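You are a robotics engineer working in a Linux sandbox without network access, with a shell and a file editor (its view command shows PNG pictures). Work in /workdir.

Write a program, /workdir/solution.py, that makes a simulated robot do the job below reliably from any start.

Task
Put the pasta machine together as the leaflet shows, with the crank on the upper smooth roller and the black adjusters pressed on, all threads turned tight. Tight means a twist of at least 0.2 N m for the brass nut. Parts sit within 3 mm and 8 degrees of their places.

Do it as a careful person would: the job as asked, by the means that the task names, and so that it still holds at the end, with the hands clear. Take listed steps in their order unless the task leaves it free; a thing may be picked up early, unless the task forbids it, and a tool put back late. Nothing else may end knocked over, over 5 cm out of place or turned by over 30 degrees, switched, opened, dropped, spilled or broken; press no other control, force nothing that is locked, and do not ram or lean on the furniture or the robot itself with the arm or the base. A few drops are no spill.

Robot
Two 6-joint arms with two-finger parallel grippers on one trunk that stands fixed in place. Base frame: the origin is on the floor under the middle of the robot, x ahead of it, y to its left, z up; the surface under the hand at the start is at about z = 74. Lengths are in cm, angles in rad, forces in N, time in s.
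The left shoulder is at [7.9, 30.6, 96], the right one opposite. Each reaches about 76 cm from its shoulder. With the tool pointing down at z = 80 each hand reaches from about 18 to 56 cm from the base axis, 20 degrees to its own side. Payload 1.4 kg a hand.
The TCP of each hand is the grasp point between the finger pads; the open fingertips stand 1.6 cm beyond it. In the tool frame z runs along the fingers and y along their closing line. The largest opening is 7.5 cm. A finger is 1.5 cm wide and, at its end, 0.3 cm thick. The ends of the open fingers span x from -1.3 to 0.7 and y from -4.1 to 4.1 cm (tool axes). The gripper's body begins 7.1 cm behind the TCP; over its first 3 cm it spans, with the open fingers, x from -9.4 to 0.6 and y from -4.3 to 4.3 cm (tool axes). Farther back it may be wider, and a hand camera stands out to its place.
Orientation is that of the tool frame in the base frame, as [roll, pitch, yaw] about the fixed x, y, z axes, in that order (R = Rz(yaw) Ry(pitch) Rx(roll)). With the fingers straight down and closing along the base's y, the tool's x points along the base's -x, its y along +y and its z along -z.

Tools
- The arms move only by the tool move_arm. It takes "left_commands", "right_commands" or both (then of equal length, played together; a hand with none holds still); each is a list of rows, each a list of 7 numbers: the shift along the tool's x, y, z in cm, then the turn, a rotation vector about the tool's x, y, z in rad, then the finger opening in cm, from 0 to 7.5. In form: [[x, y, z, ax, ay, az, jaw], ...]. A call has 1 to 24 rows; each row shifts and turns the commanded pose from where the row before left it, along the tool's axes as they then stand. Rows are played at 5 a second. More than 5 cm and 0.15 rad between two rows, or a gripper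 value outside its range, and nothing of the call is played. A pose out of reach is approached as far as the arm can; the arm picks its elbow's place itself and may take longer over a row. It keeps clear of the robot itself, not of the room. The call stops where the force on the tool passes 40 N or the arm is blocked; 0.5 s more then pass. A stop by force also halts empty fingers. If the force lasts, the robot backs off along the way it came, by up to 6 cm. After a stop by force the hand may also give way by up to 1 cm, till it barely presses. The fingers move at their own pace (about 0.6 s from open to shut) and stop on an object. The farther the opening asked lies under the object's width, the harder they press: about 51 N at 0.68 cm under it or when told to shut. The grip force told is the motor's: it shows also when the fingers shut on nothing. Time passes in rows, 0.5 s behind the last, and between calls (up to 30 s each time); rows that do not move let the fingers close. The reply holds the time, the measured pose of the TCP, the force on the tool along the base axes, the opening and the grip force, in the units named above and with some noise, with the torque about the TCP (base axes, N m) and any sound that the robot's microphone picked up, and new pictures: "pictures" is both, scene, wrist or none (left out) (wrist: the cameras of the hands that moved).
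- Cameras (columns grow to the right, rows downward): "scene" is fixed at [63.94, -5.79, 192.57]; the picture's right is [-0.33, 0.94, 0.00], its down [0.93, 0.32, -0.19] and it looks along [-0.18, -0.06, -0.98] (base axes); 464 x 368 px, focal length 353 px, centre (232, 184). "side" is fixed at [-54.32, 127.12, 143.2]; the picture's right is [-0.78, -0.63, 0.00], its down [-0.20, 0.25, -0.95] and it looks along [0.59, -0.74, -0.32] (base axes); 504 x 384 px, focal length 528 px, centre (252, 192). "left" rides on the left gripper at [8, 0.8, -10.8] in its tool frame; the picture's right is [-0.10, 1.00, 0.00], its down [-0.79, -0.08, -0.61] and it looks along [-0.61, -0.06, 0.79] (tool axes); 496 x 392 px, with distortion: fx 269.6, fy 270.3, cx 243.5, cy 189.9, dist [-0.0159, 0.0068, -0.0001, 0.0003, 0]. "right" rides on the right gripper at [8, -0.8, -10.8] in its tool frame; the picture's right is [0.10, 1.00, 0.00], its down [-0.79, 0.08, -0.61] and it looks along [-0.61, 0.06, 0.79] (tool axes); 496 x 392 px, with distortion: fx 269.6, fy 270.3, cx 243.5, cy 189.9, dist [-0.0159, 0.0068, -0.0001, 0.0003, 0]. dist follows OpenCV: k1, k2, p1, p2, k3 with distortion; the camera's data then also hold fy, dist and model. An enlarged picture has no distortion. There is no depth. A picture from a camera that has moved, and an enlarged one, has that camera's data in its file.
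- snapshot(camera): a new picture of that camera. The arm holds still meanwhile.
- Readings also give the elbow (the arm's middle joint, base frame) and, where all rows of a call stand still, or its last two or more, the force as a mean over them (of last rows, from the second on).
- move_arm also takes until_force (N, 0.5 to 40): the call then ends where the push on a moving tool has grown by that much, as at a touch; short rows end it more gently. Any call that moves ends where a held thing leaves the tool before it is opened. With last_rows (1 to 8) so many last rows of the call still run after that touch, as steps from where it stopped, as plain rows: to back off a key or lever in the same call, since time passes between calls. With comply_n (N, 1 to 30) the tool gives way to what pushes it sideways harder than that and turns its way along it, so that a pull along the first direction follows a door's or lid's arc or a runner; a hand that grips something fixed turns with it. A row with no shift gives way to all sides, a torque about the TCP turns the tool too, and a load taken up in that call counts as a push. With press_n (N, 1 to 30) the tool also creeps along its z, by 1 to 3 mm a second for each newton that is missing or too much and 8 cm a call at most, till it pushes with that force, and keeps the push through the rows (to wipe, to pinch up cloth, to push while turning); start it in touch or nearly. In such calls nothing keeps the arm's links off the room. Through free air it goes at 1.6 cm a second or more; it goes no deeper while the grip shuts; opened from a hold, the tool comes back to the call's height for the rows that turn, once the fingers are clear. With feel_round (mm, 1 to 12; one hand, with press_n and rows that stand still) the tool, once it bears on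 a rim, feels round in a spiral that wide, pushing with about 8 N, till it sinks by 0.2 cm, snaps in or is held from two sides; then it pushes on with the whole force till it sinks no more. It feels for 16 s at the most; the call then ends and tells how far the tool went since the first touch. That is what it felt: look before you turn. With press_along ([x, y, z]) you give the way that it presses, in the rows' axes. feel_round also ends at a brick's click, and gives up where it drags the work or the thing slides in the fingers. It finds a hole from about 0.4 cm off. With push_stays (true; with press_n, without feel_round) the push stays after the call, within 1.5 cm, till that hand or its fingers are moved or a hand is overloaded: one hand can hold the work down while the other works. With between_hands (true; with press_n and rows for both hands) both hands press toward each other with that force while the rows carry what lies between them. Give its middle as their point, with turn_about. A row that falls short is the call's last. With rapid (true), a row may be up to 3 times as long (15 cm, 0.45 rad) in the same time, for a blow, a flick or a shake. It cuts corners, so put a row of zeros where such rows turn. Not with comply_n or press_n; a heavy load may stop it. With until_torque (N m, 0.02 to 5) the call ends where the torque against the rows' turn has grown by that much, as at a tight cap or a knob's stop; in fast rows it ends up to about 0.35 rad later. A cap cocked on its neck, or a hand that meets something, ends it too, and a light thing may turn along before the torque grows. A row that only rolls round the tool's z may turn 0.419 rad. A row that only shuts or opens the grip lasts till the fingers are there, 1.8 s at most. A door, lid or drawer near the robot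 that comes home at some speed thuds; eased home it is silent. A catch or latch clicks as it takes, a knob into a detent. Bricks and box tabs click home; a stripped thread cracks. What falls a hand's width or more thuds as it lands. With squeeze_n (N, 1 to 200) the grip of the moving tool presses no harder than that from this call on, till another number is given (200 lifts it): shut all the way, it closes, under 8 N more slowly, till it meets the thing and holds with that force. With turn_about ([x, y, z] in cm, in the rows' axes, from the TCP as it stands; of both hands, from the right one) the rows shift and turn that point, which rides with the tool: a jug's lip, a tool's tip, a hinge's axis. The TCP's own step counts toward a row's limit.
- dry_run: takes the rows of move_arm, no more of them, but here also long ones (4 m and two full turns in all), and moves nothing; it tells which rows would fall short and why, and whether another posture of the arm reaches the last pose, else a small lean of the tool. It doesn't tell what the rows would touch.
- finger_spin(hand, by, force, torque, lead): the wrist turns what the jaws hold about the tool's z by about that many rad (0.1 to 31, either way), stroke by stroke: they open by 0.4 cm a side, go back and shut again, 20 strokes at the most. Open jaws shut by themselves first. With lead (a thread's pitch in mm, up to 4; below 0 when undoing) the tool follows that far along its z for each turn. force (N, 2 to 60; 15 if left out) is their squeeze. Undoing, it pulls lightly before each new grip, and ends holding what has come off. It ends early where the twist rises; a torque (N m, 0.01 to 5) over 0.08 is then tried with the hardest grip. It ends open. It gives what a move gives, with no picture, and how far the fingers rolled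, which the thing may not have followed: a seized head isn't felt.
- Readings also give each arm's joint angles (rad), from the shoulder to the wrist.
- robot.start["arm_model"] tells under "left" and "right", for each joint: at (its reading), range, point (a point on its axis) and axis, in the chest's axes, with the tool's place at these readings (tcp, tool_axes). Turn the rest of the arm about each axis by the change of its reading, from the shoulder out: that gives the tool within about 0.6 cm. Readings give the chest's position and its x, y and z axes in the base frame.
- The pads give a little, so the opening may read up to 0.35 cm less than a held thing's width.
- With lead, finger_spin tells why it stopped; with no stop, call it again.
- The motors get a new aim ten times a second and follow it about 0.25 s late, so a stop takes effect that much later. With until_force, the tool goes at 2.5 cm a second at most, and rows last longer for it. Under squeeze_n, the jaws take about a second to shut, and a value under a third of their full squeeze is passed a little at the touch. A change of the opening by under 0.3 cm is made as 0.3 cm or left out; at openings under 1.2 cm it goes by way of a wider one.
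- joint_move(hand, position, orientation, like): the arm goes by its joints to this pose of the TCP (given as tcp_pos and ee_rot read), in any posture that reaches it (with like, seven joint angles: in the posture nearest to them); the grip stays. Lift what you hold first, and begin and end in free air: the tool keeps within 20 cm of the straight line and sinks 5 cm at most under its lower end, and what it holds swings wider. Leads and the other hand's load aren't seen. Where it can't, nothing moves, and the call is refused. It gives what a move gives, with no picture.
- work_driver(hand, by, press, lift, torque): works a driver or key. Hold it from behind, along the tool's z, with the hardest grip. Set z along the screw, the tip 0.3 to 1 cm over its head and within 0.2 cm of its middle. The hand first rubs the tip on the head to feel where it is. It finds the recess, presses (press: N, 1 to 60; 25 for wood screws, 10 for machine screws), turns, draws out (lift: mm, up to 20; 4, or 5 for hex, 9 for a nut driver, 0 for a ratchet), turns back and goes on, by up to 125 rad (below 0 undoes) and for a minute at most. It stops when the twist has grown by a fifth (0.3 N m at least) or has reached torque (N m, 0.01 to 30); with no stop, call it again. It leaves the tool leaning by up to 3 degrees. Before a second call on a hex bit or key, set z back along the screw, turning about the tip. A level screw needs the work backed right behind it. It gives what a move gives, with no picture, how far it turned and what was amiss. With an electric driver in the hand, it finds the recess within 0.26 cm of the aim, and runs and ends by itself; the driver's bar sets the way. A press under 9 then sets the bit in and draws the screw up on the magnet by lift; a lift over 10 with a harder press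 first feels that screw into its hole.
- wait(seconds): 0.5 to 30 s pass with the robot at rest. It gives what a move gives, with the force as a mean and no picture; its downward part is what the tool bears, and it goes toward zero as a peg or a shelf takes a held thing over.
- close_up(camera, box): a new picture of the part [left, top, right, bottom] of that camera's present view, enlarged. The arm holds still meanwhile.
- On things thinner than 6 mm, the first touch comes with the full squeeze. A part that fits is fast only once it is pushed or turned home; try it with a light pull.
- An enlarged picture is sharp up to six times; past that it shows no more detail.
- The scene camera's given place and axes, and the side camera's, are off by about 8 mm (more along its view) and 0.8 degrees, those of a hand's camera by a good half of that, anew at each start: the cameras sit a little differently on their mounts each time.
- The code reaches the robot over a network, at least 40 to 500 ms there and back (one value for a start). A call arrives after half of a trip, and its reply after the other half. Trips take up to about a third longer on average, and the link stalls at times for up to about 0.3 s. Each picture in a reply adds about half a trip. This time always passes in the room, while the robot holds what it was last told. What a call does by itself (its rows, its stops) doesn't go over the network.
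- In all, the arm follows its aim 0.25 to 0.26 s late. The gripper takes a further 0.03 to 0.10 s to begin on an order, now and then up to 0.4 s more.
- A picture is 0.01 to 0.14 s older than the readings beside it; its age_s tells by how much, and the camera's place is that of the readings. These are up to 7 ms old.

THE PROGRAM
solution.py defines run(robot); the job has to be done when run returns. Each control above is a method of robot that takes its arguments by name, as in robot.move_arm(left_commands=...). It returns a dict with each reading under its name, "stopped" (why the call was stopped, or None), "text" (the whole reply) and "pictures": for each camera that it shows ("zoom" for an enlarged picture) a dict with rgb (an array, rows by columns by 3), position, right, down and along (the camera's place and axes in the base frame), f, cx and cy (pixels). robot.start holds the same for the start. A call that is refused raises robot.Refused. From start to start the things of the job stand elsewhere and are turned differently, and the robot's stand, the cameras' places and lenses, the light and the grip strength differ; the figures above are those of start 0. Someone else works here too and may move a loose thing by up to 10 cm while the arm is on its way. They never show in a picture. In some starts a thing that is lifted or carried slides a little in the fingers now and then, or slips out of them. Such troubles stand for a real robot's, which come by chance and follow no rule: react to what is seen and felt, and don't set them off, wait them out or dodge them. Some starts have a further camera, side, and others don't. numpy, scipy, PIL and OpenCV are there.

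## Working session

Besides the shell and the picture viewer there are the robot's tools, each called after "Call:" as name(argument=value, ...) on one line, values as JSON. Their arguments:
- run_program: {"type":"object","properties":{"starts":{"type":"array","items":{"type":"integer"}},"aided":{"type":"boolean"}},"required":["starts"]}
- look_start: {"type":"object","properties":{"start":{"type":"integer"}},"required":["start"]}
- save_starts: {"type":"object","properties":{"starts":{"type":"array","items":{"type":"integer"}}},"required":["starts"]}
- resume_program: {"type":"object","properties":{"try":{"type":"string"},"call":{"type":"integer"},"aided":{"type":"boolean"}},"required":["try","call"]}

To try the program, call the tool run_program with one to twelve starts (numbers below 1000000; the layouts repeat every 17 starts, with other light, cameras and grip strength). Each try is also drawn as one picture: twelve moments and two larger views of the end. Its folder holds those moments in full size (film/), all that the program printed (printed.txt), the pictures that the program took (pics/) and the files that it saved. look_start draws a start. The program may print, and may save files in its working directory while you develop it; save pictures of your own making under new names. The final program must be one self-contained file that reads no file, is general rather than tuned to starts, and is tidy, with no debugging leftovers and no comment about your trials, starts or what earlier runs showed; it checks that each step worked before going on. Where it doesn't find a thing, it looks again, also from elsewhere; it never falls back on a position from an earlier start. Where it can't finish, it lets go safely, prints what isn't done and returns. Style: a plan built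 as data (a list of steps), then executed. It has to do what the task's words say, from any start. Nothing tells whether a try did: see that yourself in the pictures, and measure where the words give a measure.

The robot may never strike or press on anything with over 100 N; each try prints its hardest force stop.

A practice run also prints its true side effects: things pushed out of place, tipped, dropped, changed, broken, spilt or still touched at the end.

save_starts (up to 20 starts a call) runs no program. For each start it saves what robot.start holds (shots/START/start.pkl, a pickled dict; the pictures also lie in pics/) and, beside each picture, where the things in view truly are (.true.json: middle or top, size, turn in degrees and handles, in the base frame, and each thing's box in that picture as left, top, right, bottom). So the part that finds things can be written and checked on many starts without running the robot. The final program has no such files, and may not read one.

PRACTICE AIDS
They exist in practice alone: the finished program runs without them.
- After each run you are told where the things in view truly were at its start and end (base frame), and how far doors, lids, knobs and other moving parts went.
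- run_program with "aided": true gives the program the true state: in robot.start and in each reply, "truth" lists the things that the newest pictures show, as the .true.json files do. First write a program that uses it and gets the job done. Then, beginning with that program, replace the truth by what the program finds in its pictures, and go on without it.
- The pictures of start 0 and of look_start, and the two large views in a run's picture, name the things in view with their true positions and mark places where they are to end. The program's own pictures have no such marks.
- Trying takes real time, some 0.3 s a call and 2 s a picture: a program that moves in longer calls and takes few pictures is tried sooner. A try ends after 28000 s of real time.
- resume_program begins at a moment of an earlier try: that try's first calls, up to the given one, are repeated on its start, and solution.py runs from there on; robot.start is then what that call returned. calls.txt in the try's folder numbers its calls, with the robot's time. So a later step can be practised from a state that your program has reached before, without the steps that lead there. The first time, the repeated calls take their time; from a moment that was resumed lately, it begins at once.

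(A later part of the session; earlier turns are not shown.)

```bash
cd /workdir; cat src/h_calib.py; sed -n '/^class Unknown/,$p' src/e_view.py
```

```text
# ---------------------------------------------------------------- what the readings get wrong

STIFFNESS = np.array([80.0, 80.0, 80.0, 12.0, 10.0, 10.0])
PLAY_TORQUE = np.array([0.25, 0.25, 0.25, 0.08, 0.08, 0.08])


def skew(v):
    return np.cross(np.eye(3), v)


class Calibration:
    """Kalman filter for the machine's pose, the cameras' mounts and each joint's offset, play and flex."""

    SCENE, MACHINE = slice(0, 6), slice(6, 12)
    TERMS = ("offset", "mount", "play", "flex", "drift")
    DRIFT = np.array([0.8, 1.0, 1.0, 1.5, 1.5, 1.5]) * 1e-3

    def __init__(self, level):
        self.machine = shift(z=level)
        self.x = np.zeros(12 + 12 * len(self.TERMS))
        sd = np.zeros(len(self.x))
        sd[self.SCENE] = (0.8, 0.8, 1.6, DEG, DEG, DEG)
        sd[self.MACHINE] = (3, 3, 0.3, 0.05 * DEG, 0.05 * DEG, 6 * DEG)
        self.at = {(hand, term): slice(12 + 6 * (len(self.TERMS) * i + k), 18 + 6 * (len(self.TERMS) * i + k))
                   for i, hand in enumerate(HANDS) for k, term in enumerate(self.TERMS)}
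        for hand in HANDS:
            sd[self.at[hand, "offset"]] = 0.025
            sd[self.at[hand, "mount"]] = (0.35, 0.35, 0.45, 0.4 * DEG, 0.4 * DEG, 0.4 * DEG)
            self.x[self.at[hand, "play"]] = np.array([2.5, 1.5, 1.0, 1.0, 2.0, 1.0]) * 1e-3
            sd[self.at[hand, "play"]] = 1.2e-3
            self.x[self.at[hand, "flex"]] = np.array([0.4, 0.7, 0.5, 3.0, 1.5, 1.5]) * 1e-3
            sd[self.at[hand, "flex"]] = np.array([0.3, 0.3, 0.3, 1.5, 1.5, 1.5]) * 1e-3
            sd[self.at[hand, "drift"]] = self.DRIFT
        self.P = np.diag(sd ** 2)
        self.posture = dict.fromkeys(HANDS, np.zeros(6))

    @property
    def level(self):
        return self.machine[2, 3]

    def error(self, hand, torque):
        """True joint angles less the read ones."""
        term = lambda name: self.x[self.at[hand, name]]
        return term("offset") + term("drift") - term("play") * np.tanh(torque / PLAY_TORQUE) - term("flex") * torque

    def mount(self, hand, stated):
        return nudge(stated, self.x[self.at[hand, "mount"]])

    def scene(self, stated):
        return nudge(stated, self.x[self.SCENE])

    def loosen(self, sideways, degrees):
        """The machine may have moved on the table."""
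        self.P[self.MACHINE, self.MACHINE] += spread((sideways, sideways, 0), (0, 0, degrees))

    def unsettle(self, hand):
        """The arm's errors in this posture may be larger than usual, or the machine may have been nudged."""
        at = self.at[hand, "drift"]
        self.P[at, at] += np.diag((3 * self.DRIFT) ** 2)
        self.loosen(0.4, 1.5)

    def move_on(self, hand, q):
        """Errors that belong to one posture fade as the arm leaves it."""
        keep = math.exp(-np.linalg.norm(q - self.posture[hand]) / 0.8)
        at = self.at[hand, "drift"]
        self.x[at] *= keep
        self.P[at] *= keep
        self.P[:, at] *= keep
        self.P[at, at] += np.diag((1 - keep ** 2) * self.DRIFT ** 2)
        self.posture[hand] = q

    def against_machine(self, camera):
        H = np.zeros((6, len(self.x)))
        H[:, self.MACHINE] = -np.eye(6)
        H[:3, 9:12] = skew(camera[:3, 3] - self.machine[:3, 3])
        return H

    def scene_rows(self, camera):
        """How the camera's pose against the machine depends on the state, and the noise on it."""
        H = self.against_machine(camera)
        H[:, self.SCENE] = np.eye(6)
        return H, spread(0.03, 0.01)

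    def hand_rows(self, hand, kin, q, torque, camera):
        H, J = self.against_machine(camera), kin.jacobian(q, camera[:3, 3])
        H[:, self.at[hand, "offset"]] = H[:, self.at[hand, "drift"]] = J
        H[:, self.at[hand, "play"]] = -J * np.tanh(torque / PLAY_TORQUE)
        H[:, self.at[hand, "flex"]] = -J * torque
        H[:, self.at[hand, "mount"]] = np.kron(np.eye(2), kin.forward(q)[:3, :3])
        return H, J @ J.T * 0.4e-3 ** 2 + spread(0.012, 0.04)

    def expect(self, rows):
        H, noise = rows
        return H @ self.P @ H.T + noise

    def doubt(self, arm):
        """How far off, in cm, the machine may lie from where the arm's camera expects it."""
        S = self.expect(self.hand_rows(arm.hand, arm.kin, arm.q, arm.torque, arm.camera))
        A = np.hstack([-np.eye(3), skew(self.machine[:3, 3] - arm.camera[:3, 3])])
        return math.sqrt(np.linalg.eigvalsh(A @ S @ A.T).max())

    def adopt(self, other):
        self.machine, self.x, self.P = other.machine, other.x, other.P

    def absorb(self, rows, camera):
        """Takes in the result of a fit whose camera started from expect(rows)."""
        S = self.expect(rows)
        K = np.linalg.solve(S, rows[0] @ self.P).T
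        self.x += K @ camera.offset
        self.P -= K @ (S - camera.cov) @ K.T
        self.P = (self.P + self.P.T) / 2
        self.machine = nudge(self.machine, self.x[self.MACHINE])
        self.x[self.MACHINE] = 0
class Unknown:
    """A pose to be estimated: its prior mean and information about a centre, and the present estimate."""

    def __init__(self, T, cov, centre=None):
        self.prior, self.T = T, T
        self.centre = T[:3, 3].copy() if centre is None else np.array(centre, float)
        self.cov = np.array(cov, float)
        self.info = np.linalg.inv(self.cov)

    @property
    def offset(self):
        return offset_of(self.T, self.prior, self.centre)

    @property
    def strain(self):
        return self.offset @ self.info @ self.offset

    @property
    def pivot(self):
        return apply(self.T @ inv(self.prior), self.centre)


def spread(shifts, turns, R=None):
    """Covariance from standard deviations in cm and degrees along the axes R."""
    cov = np.diag(np.concatenate([np.broadcast_to(shifts, 3), np.broadcast_to(turns, 3) * DEG]) ** 2)
    if R is None:
        return cov
    axes = np.kron(np.eye(2), R[:3, :3])
    return axes @ cov @ axes.T


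class Body:
    """A shape in a fit. Its pose is an Unknown (or fixed), possibly given relative to a carrier Unknown."""

    def __init__(self, shape, where, carrier=None, matched=True):
        self.shape, self.where, self.carrier, self.matched = shape, where, carrier, matched
        self.support, self.seen = 0.0, 0

    @property
    def T(self):
        own = self.where.T if isinstance(self.where, Unknown) else self.where
        return own if self.carrier is None else self.carrier.T @ own


def edge_rows(view, camera, body, edges, reach, columns):
    """Residuals (pixels), clearness and Jacobian of one body's edge points in one view."""
    T = body.T
    points = apply(T, edges[:, :3])
    pixels, normals = view.normals(points, edges[:, 3:] @ T[:3, :3].T)
    residual, clear = view.match(pixels, normals, reach)
    local = (points - view.T[:3, 3]) @ view.T[:3, :3]
    g = normals * view.f / local[:, 2:]
    g = np.hstack([g, -(g * local[:, :2]).sum(1, keepdims=True) / local[:, 2:]]) @ view.T[:3, :3].T
    J = np.zeros((len(points), 6 * len(columns)))

    def add(unknown, gradient, at):
        if unknown in columns:
            k = 6 * columns.index(unknown)
            J[:, k:k + 6] += np.hstack([gradient, np.cross(at - unknown.pivot, gradient)])

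    add(camera, -g, points)
    add(body.carrier, g, points)
    outer = np.eye(4) if body.carrier is None else body.carrier.T
    if isinstance(body.where, Unknown):
        add(body.where, g @ outer[:3, :3], apply(inv(outer), points))
    return residual, clear * view.inside(pixels, 1), J


def fit(views, bodies, reaches=(8, 5, 3, 3, 2)):
    """Moves the unknown poses till the bodies' edges lie on the pictures' edges.

    views holds (view, camera): camera is the Unknown that carries the view, or None for a known one."""
    columns = []
    for unknown in [c for _, c in views] + [b.where for b in bodies] + [b.carrier for b in bodies]:
        if isinstance(unknown, Unknown) and unknown not in columns:
            columns.append(unknown)
    mounts = [None if camera is None else inv(camera.T) @ view.T for view, camera in views]
    prior = np.zeros((6 * len(columns),) * 2)
    for k, unknown in enumerate(columns):
        prior[6 * k:6 * k + 6, 6 * k:6 * k + 6] = unknown.info
    H, pairs = prior, []
    for turn_number, reach in enumerate(reaches):
        if turn_number % 2 == 0:
            blockers = Solids((b.shape, b.T) for b in bodies)
            pairs = [(v, c, b, v.visible(b.shape, b.T, blockers)) for v, c in views for b in bodies if b.matched]
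            pairs = [p for p in pairs if len(p[3])]
        if not pairs:
            break
        rows = [edge_rows(v, c, b, e, reach, columns) for v, c, b, e in pairs]
        residual, clear, J = (np.concatenate(part) for part in zip(*rows))
        noise = np.concatenate([np.full(len(e), 1.5 + 0.06 * v.scale(apply(b.T, b.shape.centre))) for v, _, b, e in pairs])
        offsets = np.concatenate([unknown.offset for unknown in columns])
        step = np.zeros(len(offsets))
        for width in (1.0, 0.6, 0.4):
            weight = clear / (1 + ((residual - J @ step) / max(0.8, width * reach * 0.6)) ** 2) ** 2 / noise ** 2
            H = prior + J.T @ (J * weight[:, None])
            step = np.linalg.solve(H, J.T @ (weight * residual) - prior @ offsets)
        for k, unknown in enumerate(columns):
            unknown.T = nudge(unknown.T, step[6 * k:6 * k + 6], unknown.pivot)
        for (view, camera), mount in zip(views, mounts):
            if camera is not None:
                view.T = camera.T @ mount
    cov = np.linalg.inv(H)
    for k, unknown in enumerate(columns):
        unknown.cov = cov[6 * k:6 * k + 6, 6 * k:6 * k + 6]
    for body in bodies:
        agree = []
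        for view, camera, b, edges in pairs:
            if b is body:
                width = 1.0 + 0.025 * view.scale(apply(b.T, b.shape.centre))
                residual, clear, _ = edge_rows(view, camera, b, edges, math.ceil(1.5 * width), [])
                agree.append(np.minimum(1, 2 * clear) * np.exp(-0.5 * (residual / width) ** 2))
        body.seen = sum(map(len, agree))
        body.support = float(np.concatenate(agree).mean()) if agree else 0.0
    return columns, cov


def breed(view, points, directions, cov, centre, unseen, count):
    """Unlike nudges of edge points, drawn from a prior and bred by how well they agree with the picture; the best first."""
    bins = view.bins(view.normals(points, directions)[1])
    unseen = np.pad(unseen[1:-1, 1:-1], 1, constant_values=True)
    random, root = np.random.default_rng(0), np.linalg.cholesky(cov)
    draws = np.vstack([np.zeros(6), 1.2 * random.standard_normal((2500, 6))])
    for blur, stir in ((6, 0.3), (4, 0.15), (3, 0.08), (2, 0)):
        steps = draws @ root.T
        turned = (points - centre) @ Rotation.from_rotvec(steps[:, 3:]).as_matrix().transpose(0, 2, 1)
        pixels = view.project(turned + (centre + steps[:, :3])[:, None])
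        x, y = np.moveaxis(np.clip(np.round(pixels), 0, view.size - 1).astype(int), 2, 0)
        score = np.where(unseen[y, x], 0.35, view.response(blur)[bins, y, x]).mean(1) - 0.003 * (draws ** 2).sum(1)
        order, kept = np.argsort(-score)[:300], []
        while len(order) and len(kept) < (24 if stir else count):
            kept.append(order[0])
            order = order[np.linalg.norm(pixels[order, ::4] - pixels[order[0], ::4], axis=2).max(1) > 2.5 * blur]
        draws = np.repeat(draws[kept], 50, 0) + stir * random.standard_normal((50 * len(kept), 6)) * random.random((50 * len(kept), 1)) * 1.5
    return steps[kept]


def scatter(view, shape, T, cov, centre, others):
    """Poses of a shape, round T, from which a fit is worth starting."""
    edges = view.visible(shape, T, Solids([(shape, T)]), 100, -80)
    if len(edges) < 10:
        return []
    nearer = [(s, P) for s, P in others if np.linalg.norm(apply(P, s.centre) - view.T[:3, 3]) < np.linalg.norm(centre - view.T[:3, 3]) - s.radius / 3]
    return [nudge(T, step, centre) for step in breed(view, apply(T, edges[:, :3]), edges[:, 3:] @ T[:3, :3].T, cov, centre, view.mask(nearer), 6)]


def camera_starts(view, cov, marks, hiding):
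    """Poses of the camera, round its present one, from which a fit of known bodies is worth starting."""
    stated, eye, blockers = view.T, view.T[:3, 3], Solids((b.shape, b.T) for b in marks + hiding)
    sets = [(b, view.visible(b.shape, b.T, blockers, 130)) for b in marks if b.matched]
    points = np.vstack([apply(b.T, e[:, :3]) for b, e in sets])
    directions = np.vstack([e[:, 3:] @ b.T[:3, :3].T for b, e in sets])
    if len(points) < 20:
        return []
    points, directions = points[::1 + len(points) // 220], directions[::1 + len(points) // 220]
    middle, unseen = points.mean(0), view.mask((b.shape, b.T) for b in hiding if b.carrier)
    across = stated[:3, :2].T @ np.hstack([-np.eye(3), skew(middle - eye)]) * view.scale(middle)
    doubt, seeds = math.sqrt(np.linalg.eigvalsh(across @ cov @ across.T).max()), [stated]
    if doubt > 9:
        roll, ranked = math.sqrt(stated[:3, 2] @ cov[3:, 3:] @ stated[:3, 2]), []
        gain = cov @ across.T @ np.linalg.inv(across @ cov @ across.T)
        for angle in np.linspace(-2.5, 2.5, 1 + 2 * round(roll / DEG)) * roll * (roll > 0.5 * DEG):
            view.T = nudge(stated, np.concatenate([[0, 0, 0], unit(middle - eye) * angle]))
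            shifts, score = view.slide(*view.normals(points, directions), int(min(3.5 * doubt + 4, 180)), 6)
            ranked.append((score.max(), nudge(view.T, gain @ shifts[score.argmax()])))
        seeds = [T for _, T in sorted(ranked, key=lambda item: -item[0])[:2]] + seeds * int(doubt < 16)
        cov = cov - (1 - (8 / doubt) ** 2) * gain @ across @ cov
    starts = []
    for view.T in seeds:
        steps = breed(view, points, directions, cov, view.T[:3, 3], unseen, 6 // len(seeds) + 1)
        starts += [inv(nudge(np.eye(4), step, view.T[:3, 3])) @ view.T for step in steps]
    view.T = stated
    return starts


def align(view, camera, marks, hiding):
    """Moves a camera till known bodies lie on its picture; gives how well they do, and on how many points."""
    def outcome(T, reaches):
        view.T = camera.T = T
        fit([(view, camera)], marks + hiding, reaches)
        seen = sum(b.seen for b in marks)
        support = sum(b.support * b.seen for b in marks) / max(seen, 1)
        return support - 0.002 * camera.strain, support, seen, camera.T, camera.cov

    cov = camera.cov
    best = outcome(camera.prior, (7, 5, 4, 3, 2))
    if best[0] < 0.82:
        view.T = camera.T = camera.prior
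        others = [outcome(T, (6, 4, 3, 3, 2)) for T in camera_starts(view, cov, marks, hiding)]
        best = max(others + [(best[0] + 0.015, *best[1:])], key=lambda item: item[0])
    _, support, seen, camera.T, camera.cov = best
    view.T = camera.T
    return support, seen
```

```bash
cd /workdir; wc -l src/*.py; ls dev; ls runs | tail -20
```

```text
    86 src/a_geom.py
    87 src/b_kin.py
   177 src/c_shape.py
    48 src/c_tground.py
   119 src/d_parts.py
    44 src/d_tool.py
   351 src/e_view.py
   234 src/f_find.py
   124 src/g_kinds.py
   113 src/h_calib.py
   226 src/i_arm.py
   370 src/j_world.py
   217 src/k_motion.py
   188 src/l_plan.py
   184 src/m_handle.py
   374 src/m_seat.py
   112 src/m_thread.py
    73 src/m_tpress.py
   128 src/n_job.py
   100 src/o_run.py
  3355 total
build.py
data
drops.py
ed.py
lg.sh
lib.py
log.sh
mont.py
q_.py
rig.py
t_aside.py
t_berth.py
t_cal.py
t_d.py
t_dbg.py
t_final.py
t_fric.py
t_gear.py
t_in.py
t_pin.py
t_plan.py
t_rest.py
t_self.py
t_show.py
t_survey.py
t_sv.py
t_taps.py
t_taps2.py
trace.py
045_start75
046_start76
046_start77
046_start78
046_start79
046_start81
046_start82
047_start80
047_start83
047_start84
047_start85
047_start86
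047_start87
048_start88
048_start89
048_start90
048_start91
048_start92
048_start93
049_start91
```

```bash
cd /workdir; cat src/m_seat.py
```

```text
# ---------------------------------------------------------------- seating a part in the machine

class Seat:
    """Where a part belongs in the machine's frame, and the straight way in.

    gates are the heights over the seat at which the part can catch (at the first also by ledge lower), rest is the
    height to which it sinks by itself, shy is an offset that keeps it off its neighbours till the last gate,
    push lists the forces that send it home, and rolls are the turns about the way in with which it is put on.
    A watched seat takes only such grips as let the hand's camera see the machine."""

    def __init__(self, name, kind, T, gates, out=EZ, ledge=0.0, rest=0.0, shy=(0, 0, 0), most_lean=math.pi, push=(), rolls=(0.0,), watched=True):
        self.name, self.kind, self.T, self.gates, self.out, self.ledge, self.watched = name, kind, T, gates, out, ledge, watched
        self.rest, self.shy, self.most_lean, self.push = rest, np.array(shy, float), most_lean, push
        self.entries = [T @ turn(out, roll) for roll in rolls]

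    def stations(self, world, thing, holder=None):
        way = world.machine[:3, :3] @ self.out * (self.gates[0] + HOVER)
        most_lean = self.most_lean + 8 * DEG * bool(holder)
        return [Station(world, thing, world.machine @ T, way, True, self.watched, most_lean, holder) for T in self.entries]


HOVER = 1.2
PROBES = [math.sqrt(max(0, k - 2)) * np.array([math.cos(2.4 * k), math.sin(2.4 * k)]) for k in range(32)]


def fetch(world, seat):
    """Gets a part for this seat into a hand that can seat it, regripping on the table if need be."""
    for arm in world.arms.values():
        if arm.held:
            look_at_held(world, arm)
            T = handiest(seat.stations(world, arm.held, arm), world.obstacles()) if arm.held.kind is seat.kind else None
            if T is not None:
                return use(world, arm), T
            put_away(world, arm)
    is_found = lambda least: any(t.score > least for t in world.loose(seat.kind))
    if not is_found(0.6):
        look_over_table(world)
    if not is_found(0.6 if seat.kind in world.fallen or any(kind is seat.kind for kind, _ in world.refuted) else 0.0):
        search_closely(world, seat.kind)
    for thing in in_the_way(world, world.machine, [t for t in world.loose() if t.fell and t.score > 0.6]):
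        set_aside(world, thing)
    for _ in range(10):
        things, options = sorted(world.loose(seat.kind), key=lambda t: t.score < 0.6), []
        if not things:
            raise Trouble(f"no {seat.kind.name} is in sight")
        for thing in things:
            chain = plan_move(world, thing, seat.stations(world, thing))
            if chain:
                price = len(chain) + chain[0][0].best[chain[0][1]] / 8 + 3 * (thing.score < 0.6)
                options.append((price, len(options), thing, chain))
                if price < 2:
                    break
        if not options:
            make_room(world, things)
            continue
        _, _, thing, chain = min(options)
        start, column, station = chain[0]
        arm, T, grip = start.choice(column)
        if pick(world, use(world, arm), thing, T, grip):
            if station.final:
                return arm, station.choice(column)[1]
            put_down(world, arm, station.choice(column)[1])
    raise Trouble(f"no grip works for the {seat.kind.name}")


class Seating:
    """A held part on its way into a seat."""

    def __init__(self, world, arm, seat, T):
        self.world, self.arm, self.seat, self.thing = world, arm, seat, arm.held
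        wanted = inv(world.machine) @ T
        self.T = min((seat.kind.twin_nearest(entry, wanted) for entry in seat.entries), key=lambda entry: gap(entry, wanted)[1])
        self.hold, self.width = arm.hold, arm.width
        self.across = np.array([axis for axis in np.eye(3) if not axis @ seat.out])
        self.target, self.bias, self.tapped = np.zeros(3), np.zeros(3), None

    def tool(self, height, aside=(0, 0, 0), twist=0.0):
        """The tool's pose with the part at this height over its seat."""
        T = nudge(self.T, np.concatenate([height * self.seat.out + aside, twist * self.seat.out]))
        return self.world.machine @ T @ inv(self.arm.grasp)

    @property
    def place(self):
        """The offset of the part's tip from its seat, in the machine's axes."""
        return (inv(self.world.machine) @ self.arm.tool @ self.arm.grasp)[:3, 3] - self.T[:3, 3]

    @property
    def height(self):
        return self.place @ self.seat.out

    @property
    def aside(self):
        return self.place - self.height * self.seat.out

    @property
    def tilt(self):
        return rotvec(inv(self.world.machine) @ self.arm.tool @ self.arm.grasp @ inv(self.T))

    def picture(self):
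        """A picture of the part and its seat, already used to place the machine."""
        world, arm = self.world, self.arm
        around = apply(world.machine, self.T[:3, 3] + np.array([(x, y, z) for x in (-4, 4) for y in (-6, 6) for z in (-3, 2)]))
        view = world.close_up(arm, np.vstack([apply(arm.tool @ arm.grasp, arm.held.shape.corners), around]), 1.0)
        if not world.sight_machine(arm, view):
            seen = world.shows_machine(arm, arm.tool[None])[0] and look_at_machine(world, arm) or look_at_machine(world, None)
            if self.seat.watched and not seen:
                raise Trouble("the machine is not where it was")
            view.T = arm.camera
        return view

    def fit_part(self, view, offset, along, sideways):
        """Fits the part near this offset from its seat, with given doubts along its way in and across it."""
        world, arm = self.world, self.arm
        T = arm.tool @ arm.grasp
        T = pose(apply(world.machine, self.T[:3, 3] + offset), T[:3, :3])
        cov = spread(np.where(self.seat.out, along, sideways), 1.5, world.machine)
        return world.sight_held(arm, view, [T], cov, T[:3, 3])

    def look_in_touch(self, gate):
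        """A part that rests on a gate is at a known height; seen from above, that tells its distance from the camera."""
        view, ray = self.picture(), self.sight
        slope = ray @ self.seat.out
        body = self.fit_part(view, self.place, 0.15, 0.15)
        if abs(slope) > 0.3:
            resting = self.fit_part(view, self.place + ray * (gate - self.height) / slope, 0.05 + 0.01 * self.seat.kind.shape.radius, 0.2)
            body = resting if resting.support > body.support - 0.05 else body
        if body.support > 0.45:
            self.arm.hold = inv(view.T) @ body.T
        trace("  in touch", self.place, self.tilt / DEG)

    def move(self, heights, aside, twist=0.0, step=0.6, **options):
        path, start = [], self.arm.tool
        for height in np.atleast_1d(heights):
            path += self.arm.line(self.tool(height, aside, twist), step, start)
            start = self.tool(height, aside, twist)
        done = self.arm.follow(path, **{"free": False, **options})
        check_hold(self.world, self.arm)
        trace("  move", np.array(heights), aside, "%.1f" % (twist / DEG), "->", self.place, self.tilt / DEG, self.arm.reply[self.arm.hand + "_wrist_force"])
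        return done

    def approach(self):
        travel(self.world, self.arm, self.tool(self.seat.gates[0] + HOVER, self.seat.shy), rest=2)
        check_hold(self.world, self.arm)
        look_at_held(self.world, self.arm, freedom=0.5, view=self.picture())
        tools = np.array([self.tool(self.seat.rest), self.tool(self.seat.gates[0])])
        room = clearance(self.world, self.arm, tools, self.arm.width, self.world.obstacles())
        trace("approach room", room, self.arm.kin.margin(tools), self.place, self.tilt / DEG)
        if room.min() < -0.25 or self.arm.kin.margin(tools).min() < -0.01:
            raise Trouble(f"{self.seat.name} has shifted too far in the fingers")
        if np.linalg.norm(self.aside - self.seat.shy) > 0.6 or np.linalg.norm(self.tilt) > 5 * DEG:
            self.move(self.seat.gates[0] + HOVER, self.seat.shy, free=True, rest=2)
            look_at_held(self.world, self.arm, freedom=0.5, view=self.picture())
        self.hold, self.arm.heard = self.arm.hold, ""

    @property
    def is_beside(self):
        return np.linalg.norm(self.aside) > (1.5 if self.seat.kind is GUARD else 0.8)

    def foot(self, gate):
        """The lowest height at which the part can catch on a gate."""
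        return gate - self.seat.ledge * (gate == self.seat.gates[0])

    def is_past(self, gate):
        floor = max(g for g in (*self.seat.gates, self.seat.rest) if g < gate)
        return self.height < self.foot(gate) - min(0.55 * (gate - floor), 0.7) and not self.is_beside

    @property
    def sight(self):
        """The camera's line of sight to the part, in the machine's axes."""
        return unit(self.T[:3, 3] + self.place - apply(inv(self.world.machine), self.arm.camera[:3, 3]))

    def probe(self, count):
        """A place on a spiral round the believed one, drawn out along the camera's line of sight."""
        sight, spot = self.across @ self.sight, PROBES[count] * (0.075 if self.seat.kind.shape.radius > 3 else 0.06)
        return (spot + 0.6 * sight * (spot @ sight)) @ self.across

    def feel_gate(self, gate):
        """Sets the part down off the middle of a gate, so that its height is known well enough to tell a shallow drop."""
        wanted = 0.65 * unit(np.cross(self.seat.out, self.sight))
        for _ in range(3):
            self.move(gate + 0.9, wanted - self.bias, free=True, rest=2)
            self.move([gate + 0.3, gate - 1.0], wanted - self.bias, step=0.45)
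            self.bias += 0.65 * (self.aside - wanted)
            if np.linalg.norm(self.aside - wanted) < 0.3:
                self.look_in_touch(gate)
                break
        self.move(gate + 1.0, self.aside)
        self.move(gate + 1.0, -self.bias, free=True)

    def tap(self, gate, count):
        """Sets the part down lightly on a gate, each time at another place round the believed one."""
        first = gate == self.seat.gates[0]
        on_rod = not first and self.seat.kind in (FRAME, BAR)
        twist = PROBES[count][0] / 90 if on_rod else PROBES[-count][1] / 300 * (count > 4 and self.seat.ledge > 0)
        if first and self.tapped == gate:
            self.bias = np.clip(self.bias + 0.65 * (self.aside - self.target), -1.0, 1.0)
        self.target, self.tapped = self.probe(count), gate
        aside, depth = self.target - self.bias * first, 1.4 + 0.12 * min(count, 12) * on_rod - 0.35 * (self.seat.kind is GUARD)
        if self.is_beside:
            self.move(self.seat.gates[0] + 1.0, self.aside)
        if count:
            self.move(max(gate + (1.0 if first else 0.75), self.height + 0.5), aside, twist, free=first)
        self.sink_to(gate + 0.7, self.seat.shy)
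        if first or not self.is_beside:
            self.move([gate + 0.3, self.foot(gate) - depth][int(self.height < gate + 0.3):], aside, twist, 0.45)

    def sink_to(self, height, aside):
        """Lowers the part along its guides; where it sticks, it is eased back and pushed from another side."""
        stalls = 0
        while self.height > height + 0.6 and not self.is_beside:
            before = self.height
            if stalls == 6:
                raise Trouble(f"{self.seat.name} jams")
            if stalls:
                self.move([before + 0.5, before - 2.5][stalls == 1:], self.aside / 2 + 2 * self.probe(stalls + 1), step=0.5)
            else:
                self.move(max(height, before - 3.5), aside, step=0.9)
            stalls = stalls + 1 if self.height > before - 0.25 else 0

    def insert(self):
        """Takes the part home, or else back out."""
        try:
            self.feed()
        except Trouble:
            if self.arm.held:
                self.withdraw()
            raise

    def feed(self):
        taps, self.tapped = dict.fromkeys(self.seat.gates, 0), None
        if self.seat.gates[0] - self.seat.rest < 0.8:
            self.feel_gate(self.seat.gates[0])
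        while not self.is_past(self.seat.gates[-1]):
            gate = next(gate for gate in taps if not self.is_past(gate))
            if taps[gate] == len(PROBES):
                raise Trouble(f"{self.seat.name} does not go in")
            self.tap(gate, taps[gate])
            if not self.is_past(gate) and self.seat.kind is GUARD and taps[gate] % 3 == 2:
                self.move(self.height + 0.8, self.seat.shy)
                look_at_held(self.world, self.arm, view=self.picture())
            elif not self.is_past(gate) and (taps[gate] < 3 or taps[gate] % 3 == 0):
                nearest = min((gate, self.foot(gate)), key=lambda height: abs(height - self.height))
                self.look_in_touch(nearest if abs(nearest - self.height) < 0.45 else self.height)
            taps[gate] += 1
        self.sink_to(self.seat.rest + 0.3, self.aside / 2)
        self.arm.load = 0.0
        self.move(self.seat.rest - 1.2, self.aside / 2, step=0.45)
        point, way = self.arm.grasp[:3, 3], -self.world.machine[:3, :3] @ self.seat.out
        self.thing.snapped = press(self.arm, self.tool(self.height - 0.2, self.aside / 2), way, point, self.seat.push)

    def withdraw(self):
        self.arm.relax()
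        self.arm.load = self.seat.kind.weight
        self.move(max(self.height, self.seat.gates[0] + 2 * HOVER), self.aside, step=0.9)

    def release(self):
        self.thing.seat = self.seat.kind.twin_nearest(self.seat.T, self.T)
        self.world.filled[self.seat] = self.thing
        if self.thing not in self.world.things:
            self.world.things.append(self.thing)
        let_go(self.world, self.arm, self.width + RELEASE + 0.1)

    def take_again(self, height):
        """Grips the part anew where it has caught on its way in."""
        world, arm, thing = self.world, self.arm, self.thing
        arm.hold, thing.seat = self.hold, moved(thing.seat, height * self.seat.out)
        travel(world, arm, self.tool(height) @ shift(z=-STAND_OFF), self.width + RELEASE + 0.1, rest=2)
        confirm_machine(world, arm)
        arm.reach(self.tool(height), 0.2, tries=2)
        close_fingers(arm, self.width)
        arm.held, thing.seat = world.filled.pop(self.seat), None
        check_hold(world, arm)
        look_at_held(world, arm, freedom=0.5, view=self.picture())


def measure(world, arm, thing, out=EZ, heights=(0.0,)):
    """How far a hand's camera shows a part out of its seat, and how well the picture bears that out."""
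    poses = [world.machine @ moved(thing.seat, height * out) for height in heights]
    view = world.close_up(arm, apply(poses[0], thing.shape.corners), 4.0)
    rows = world.calibration.hand_rows(arm.hand, arm.kin, arm.q, arm.torque, view.T)
    camera = Unknown(view.T, world.calibration.expect(rows) + spread(0.1, 0.2))
    others = [Body(shape, P) for shape, P in world.built([thing])] + world.riders(arm, camera)
    fit([(view, camera)], others + [Body(thing.shape, poses[0], matched=False)], (16, 12, 8, 5, 3, 2))
    cov = spread(np.where(out, 0.3, 0.04), np.where(out * (thing.kind is CRANK), 5.0, 1.0), world.machine)
    body = None
    for T in poses:
        if body is None or body.support < 0.7:
            other = locate(view, thing.shape, T, cov, T[:3, 3], [(b.shape, b.T) for b in others])
            body = other if body is None or other.support > body.support + 0.05 else body
    offset = (inv(world.machine) @ body.T - thing.seat)[:3, 3]
    trace("measure", thing.kind.name, "support %.2f seen %d" % (body.support, body.seen), offset, world.machine[:3, :3].T @ body.where.offset[3:] / DEG)
    snap("measure", view, others + [body])
    return offset @ out, body.support


def height_in(world, arm, seat, heights, first_look=0):
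    """How far the part stands out of its seat, seen from here or else from other sides."""
    thing, glimpses = world.filled[seat], 0
    for looks in range(first_look, first_look + 4):
        if looks:
            look_from_elsewhere(world, arm, apply(world.machine @ thing.seat, thing.shape.outline), [thing])
            confirm_machine(world, arm)
        height, support = measure(world, arm, thing, seat.out, heights)
        glimpses += support > 0.5
        if support > (0.64 if seat.kind.sure > 0.6 else 0.5) or glimpses == 3:
            thing.proven = height < seat.rest + 0.25
            return height
    world.forget(thing)
    raise Trouble(f"{seat.name} is not in its place")


def is_reversed(world, arm, bar):
    """Whether a seated bar has its pin at the wrong end; it is looked at from the side while that is in doubt."""
    lead = bar.pin[0] - bar.pin[1]
    for _ in range(4):
        if abs(lead) > 0.45:
            break
        look_from_elsewhere(world, arm, apply(world.machine @ bar.seat, bar.shape.outline), [bar])
        view = world.close_up(arm, apply(world.machine @ bar.seat, bar.shape.corners), 3.0)
        if world.sight_machine(arm, view) and abs(unit(view.T[:3, 3] - apply(world.machine, bar.seat[:3, 3])) @ world.machine[:3, 1]) < 0.85:
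            evidence = pin_evidence(view, world.machine @ bar.seat, world.built([bar]) + [(hand_shape(arm.width), arm.tool)])
            lead += evidence[0] - evidence[1]
            trace("pin at seat", evidence, lead)
    return lead < -0.1


def install(world, seat):
    """Fetches a part, puts it into its seat and looks whether it is home."""
    heights = (seat.rest, *seat.gates[-2:])
    is_home = lambda height: height < seat.rest + 0.25 or seat.kind in (NUT, ADJUSTER, CRANK)
    if seat in world.filled:
        if not is_home(height_in(world, use(world, nearest_arm(world, seat)), seat, heights, first_look=1)):
            raise Trouble(f"{seat.name} is stuck on its way in")
        return
    arm, T = fetch(world, seat)
    seating = Seating(world, arm, seat, T)
    for attempt in range(3):
        try:
            if not attempt:
                seating.approach()
            seating.insert()
        except Slipped:
            print(f"{seat.name} has left the fingers")
            if np.linalg.norm(seating.aside) > 3:
                raise
        seating.release()
        height = height_in(world, arm, seat, heights)
        if is_home(height) and not (seat.kind is BAR and is_reversed(world, arm, seating.thing)):
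            return
        seating.take_again(height)
        if is_home(height):
            seating.withdraw()
            arm.hold, arm.held.pin = arm.hold @ FLIPS[1], np.zeros(4)
            raise Trouble(f"{seat.name} is the wrong way round")
    seating.withdraw()
    raise Trouble(f"{seat.name} does not go home")


def nearest_arm(world, seat):
    return min(world.arms.values(), key=lambda arm: np.linalg.norm(arm.tool[:3, 3] - apply(world.machine, seat.T[:3, 3])))


ENDS = (("guard", -ROD), ("crank", ROD))
SEATS = ([Seat(f"the side frame at the {end} end", FRAME, shift(x, 0, 1.2), (12.0, 0.62), watched=False) for end, x in ENDS[::-1]]
         + [Seat(f"the {tier} {kind.name}", kind, shift(0, y, z), (11.95 - z,), ledge=0.55)
            for tier, z in (("lower", 5.5), ("upper", 8.1)) for kind, y in ((SMOOTH, 3.5), (RIBBED, -3.5))]
         + [Seat(f"the {side} slide block at the {end} end", BLOCK, shift(x, y, 8.7), (2.1, 1.1))
            for side, y in (("rear", 3.5), ("front", -3.5)) for end, x in ENDS]
         + [Seat(f"the top bar at the {end} end", BAR, shift(x, 0, 10.8), (2.4, 0.6)) for end, x in ENDS]
         + [Seat(f"the brass nut at the {end} end", NUT, shift(x, 0, 11.95), (1.25,), rest=0.67, most_lean=2 * DEG) for end, x in ENDS]
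         + [Seat("the gear guard", GUARD, shift(-11.3, 0, 1.2), (10.8, 0.62), shy=(-0.3, 0, 0))]
         + [Seat(f"the adjuster at the {end} end", ADJUSTER, shift(x, 3.5, 12.0), (1.0,), most_lean=2 * DEG, push=(5, 10, 15, 20, 24))
            for end, x in ENDS]
         + [Seat("the crank", CRANK, shift(9.1, 3.5, 8.1), (2.1,), out=EX, push=(4,), rolls=(QUARTER, -QUARTER))])
```

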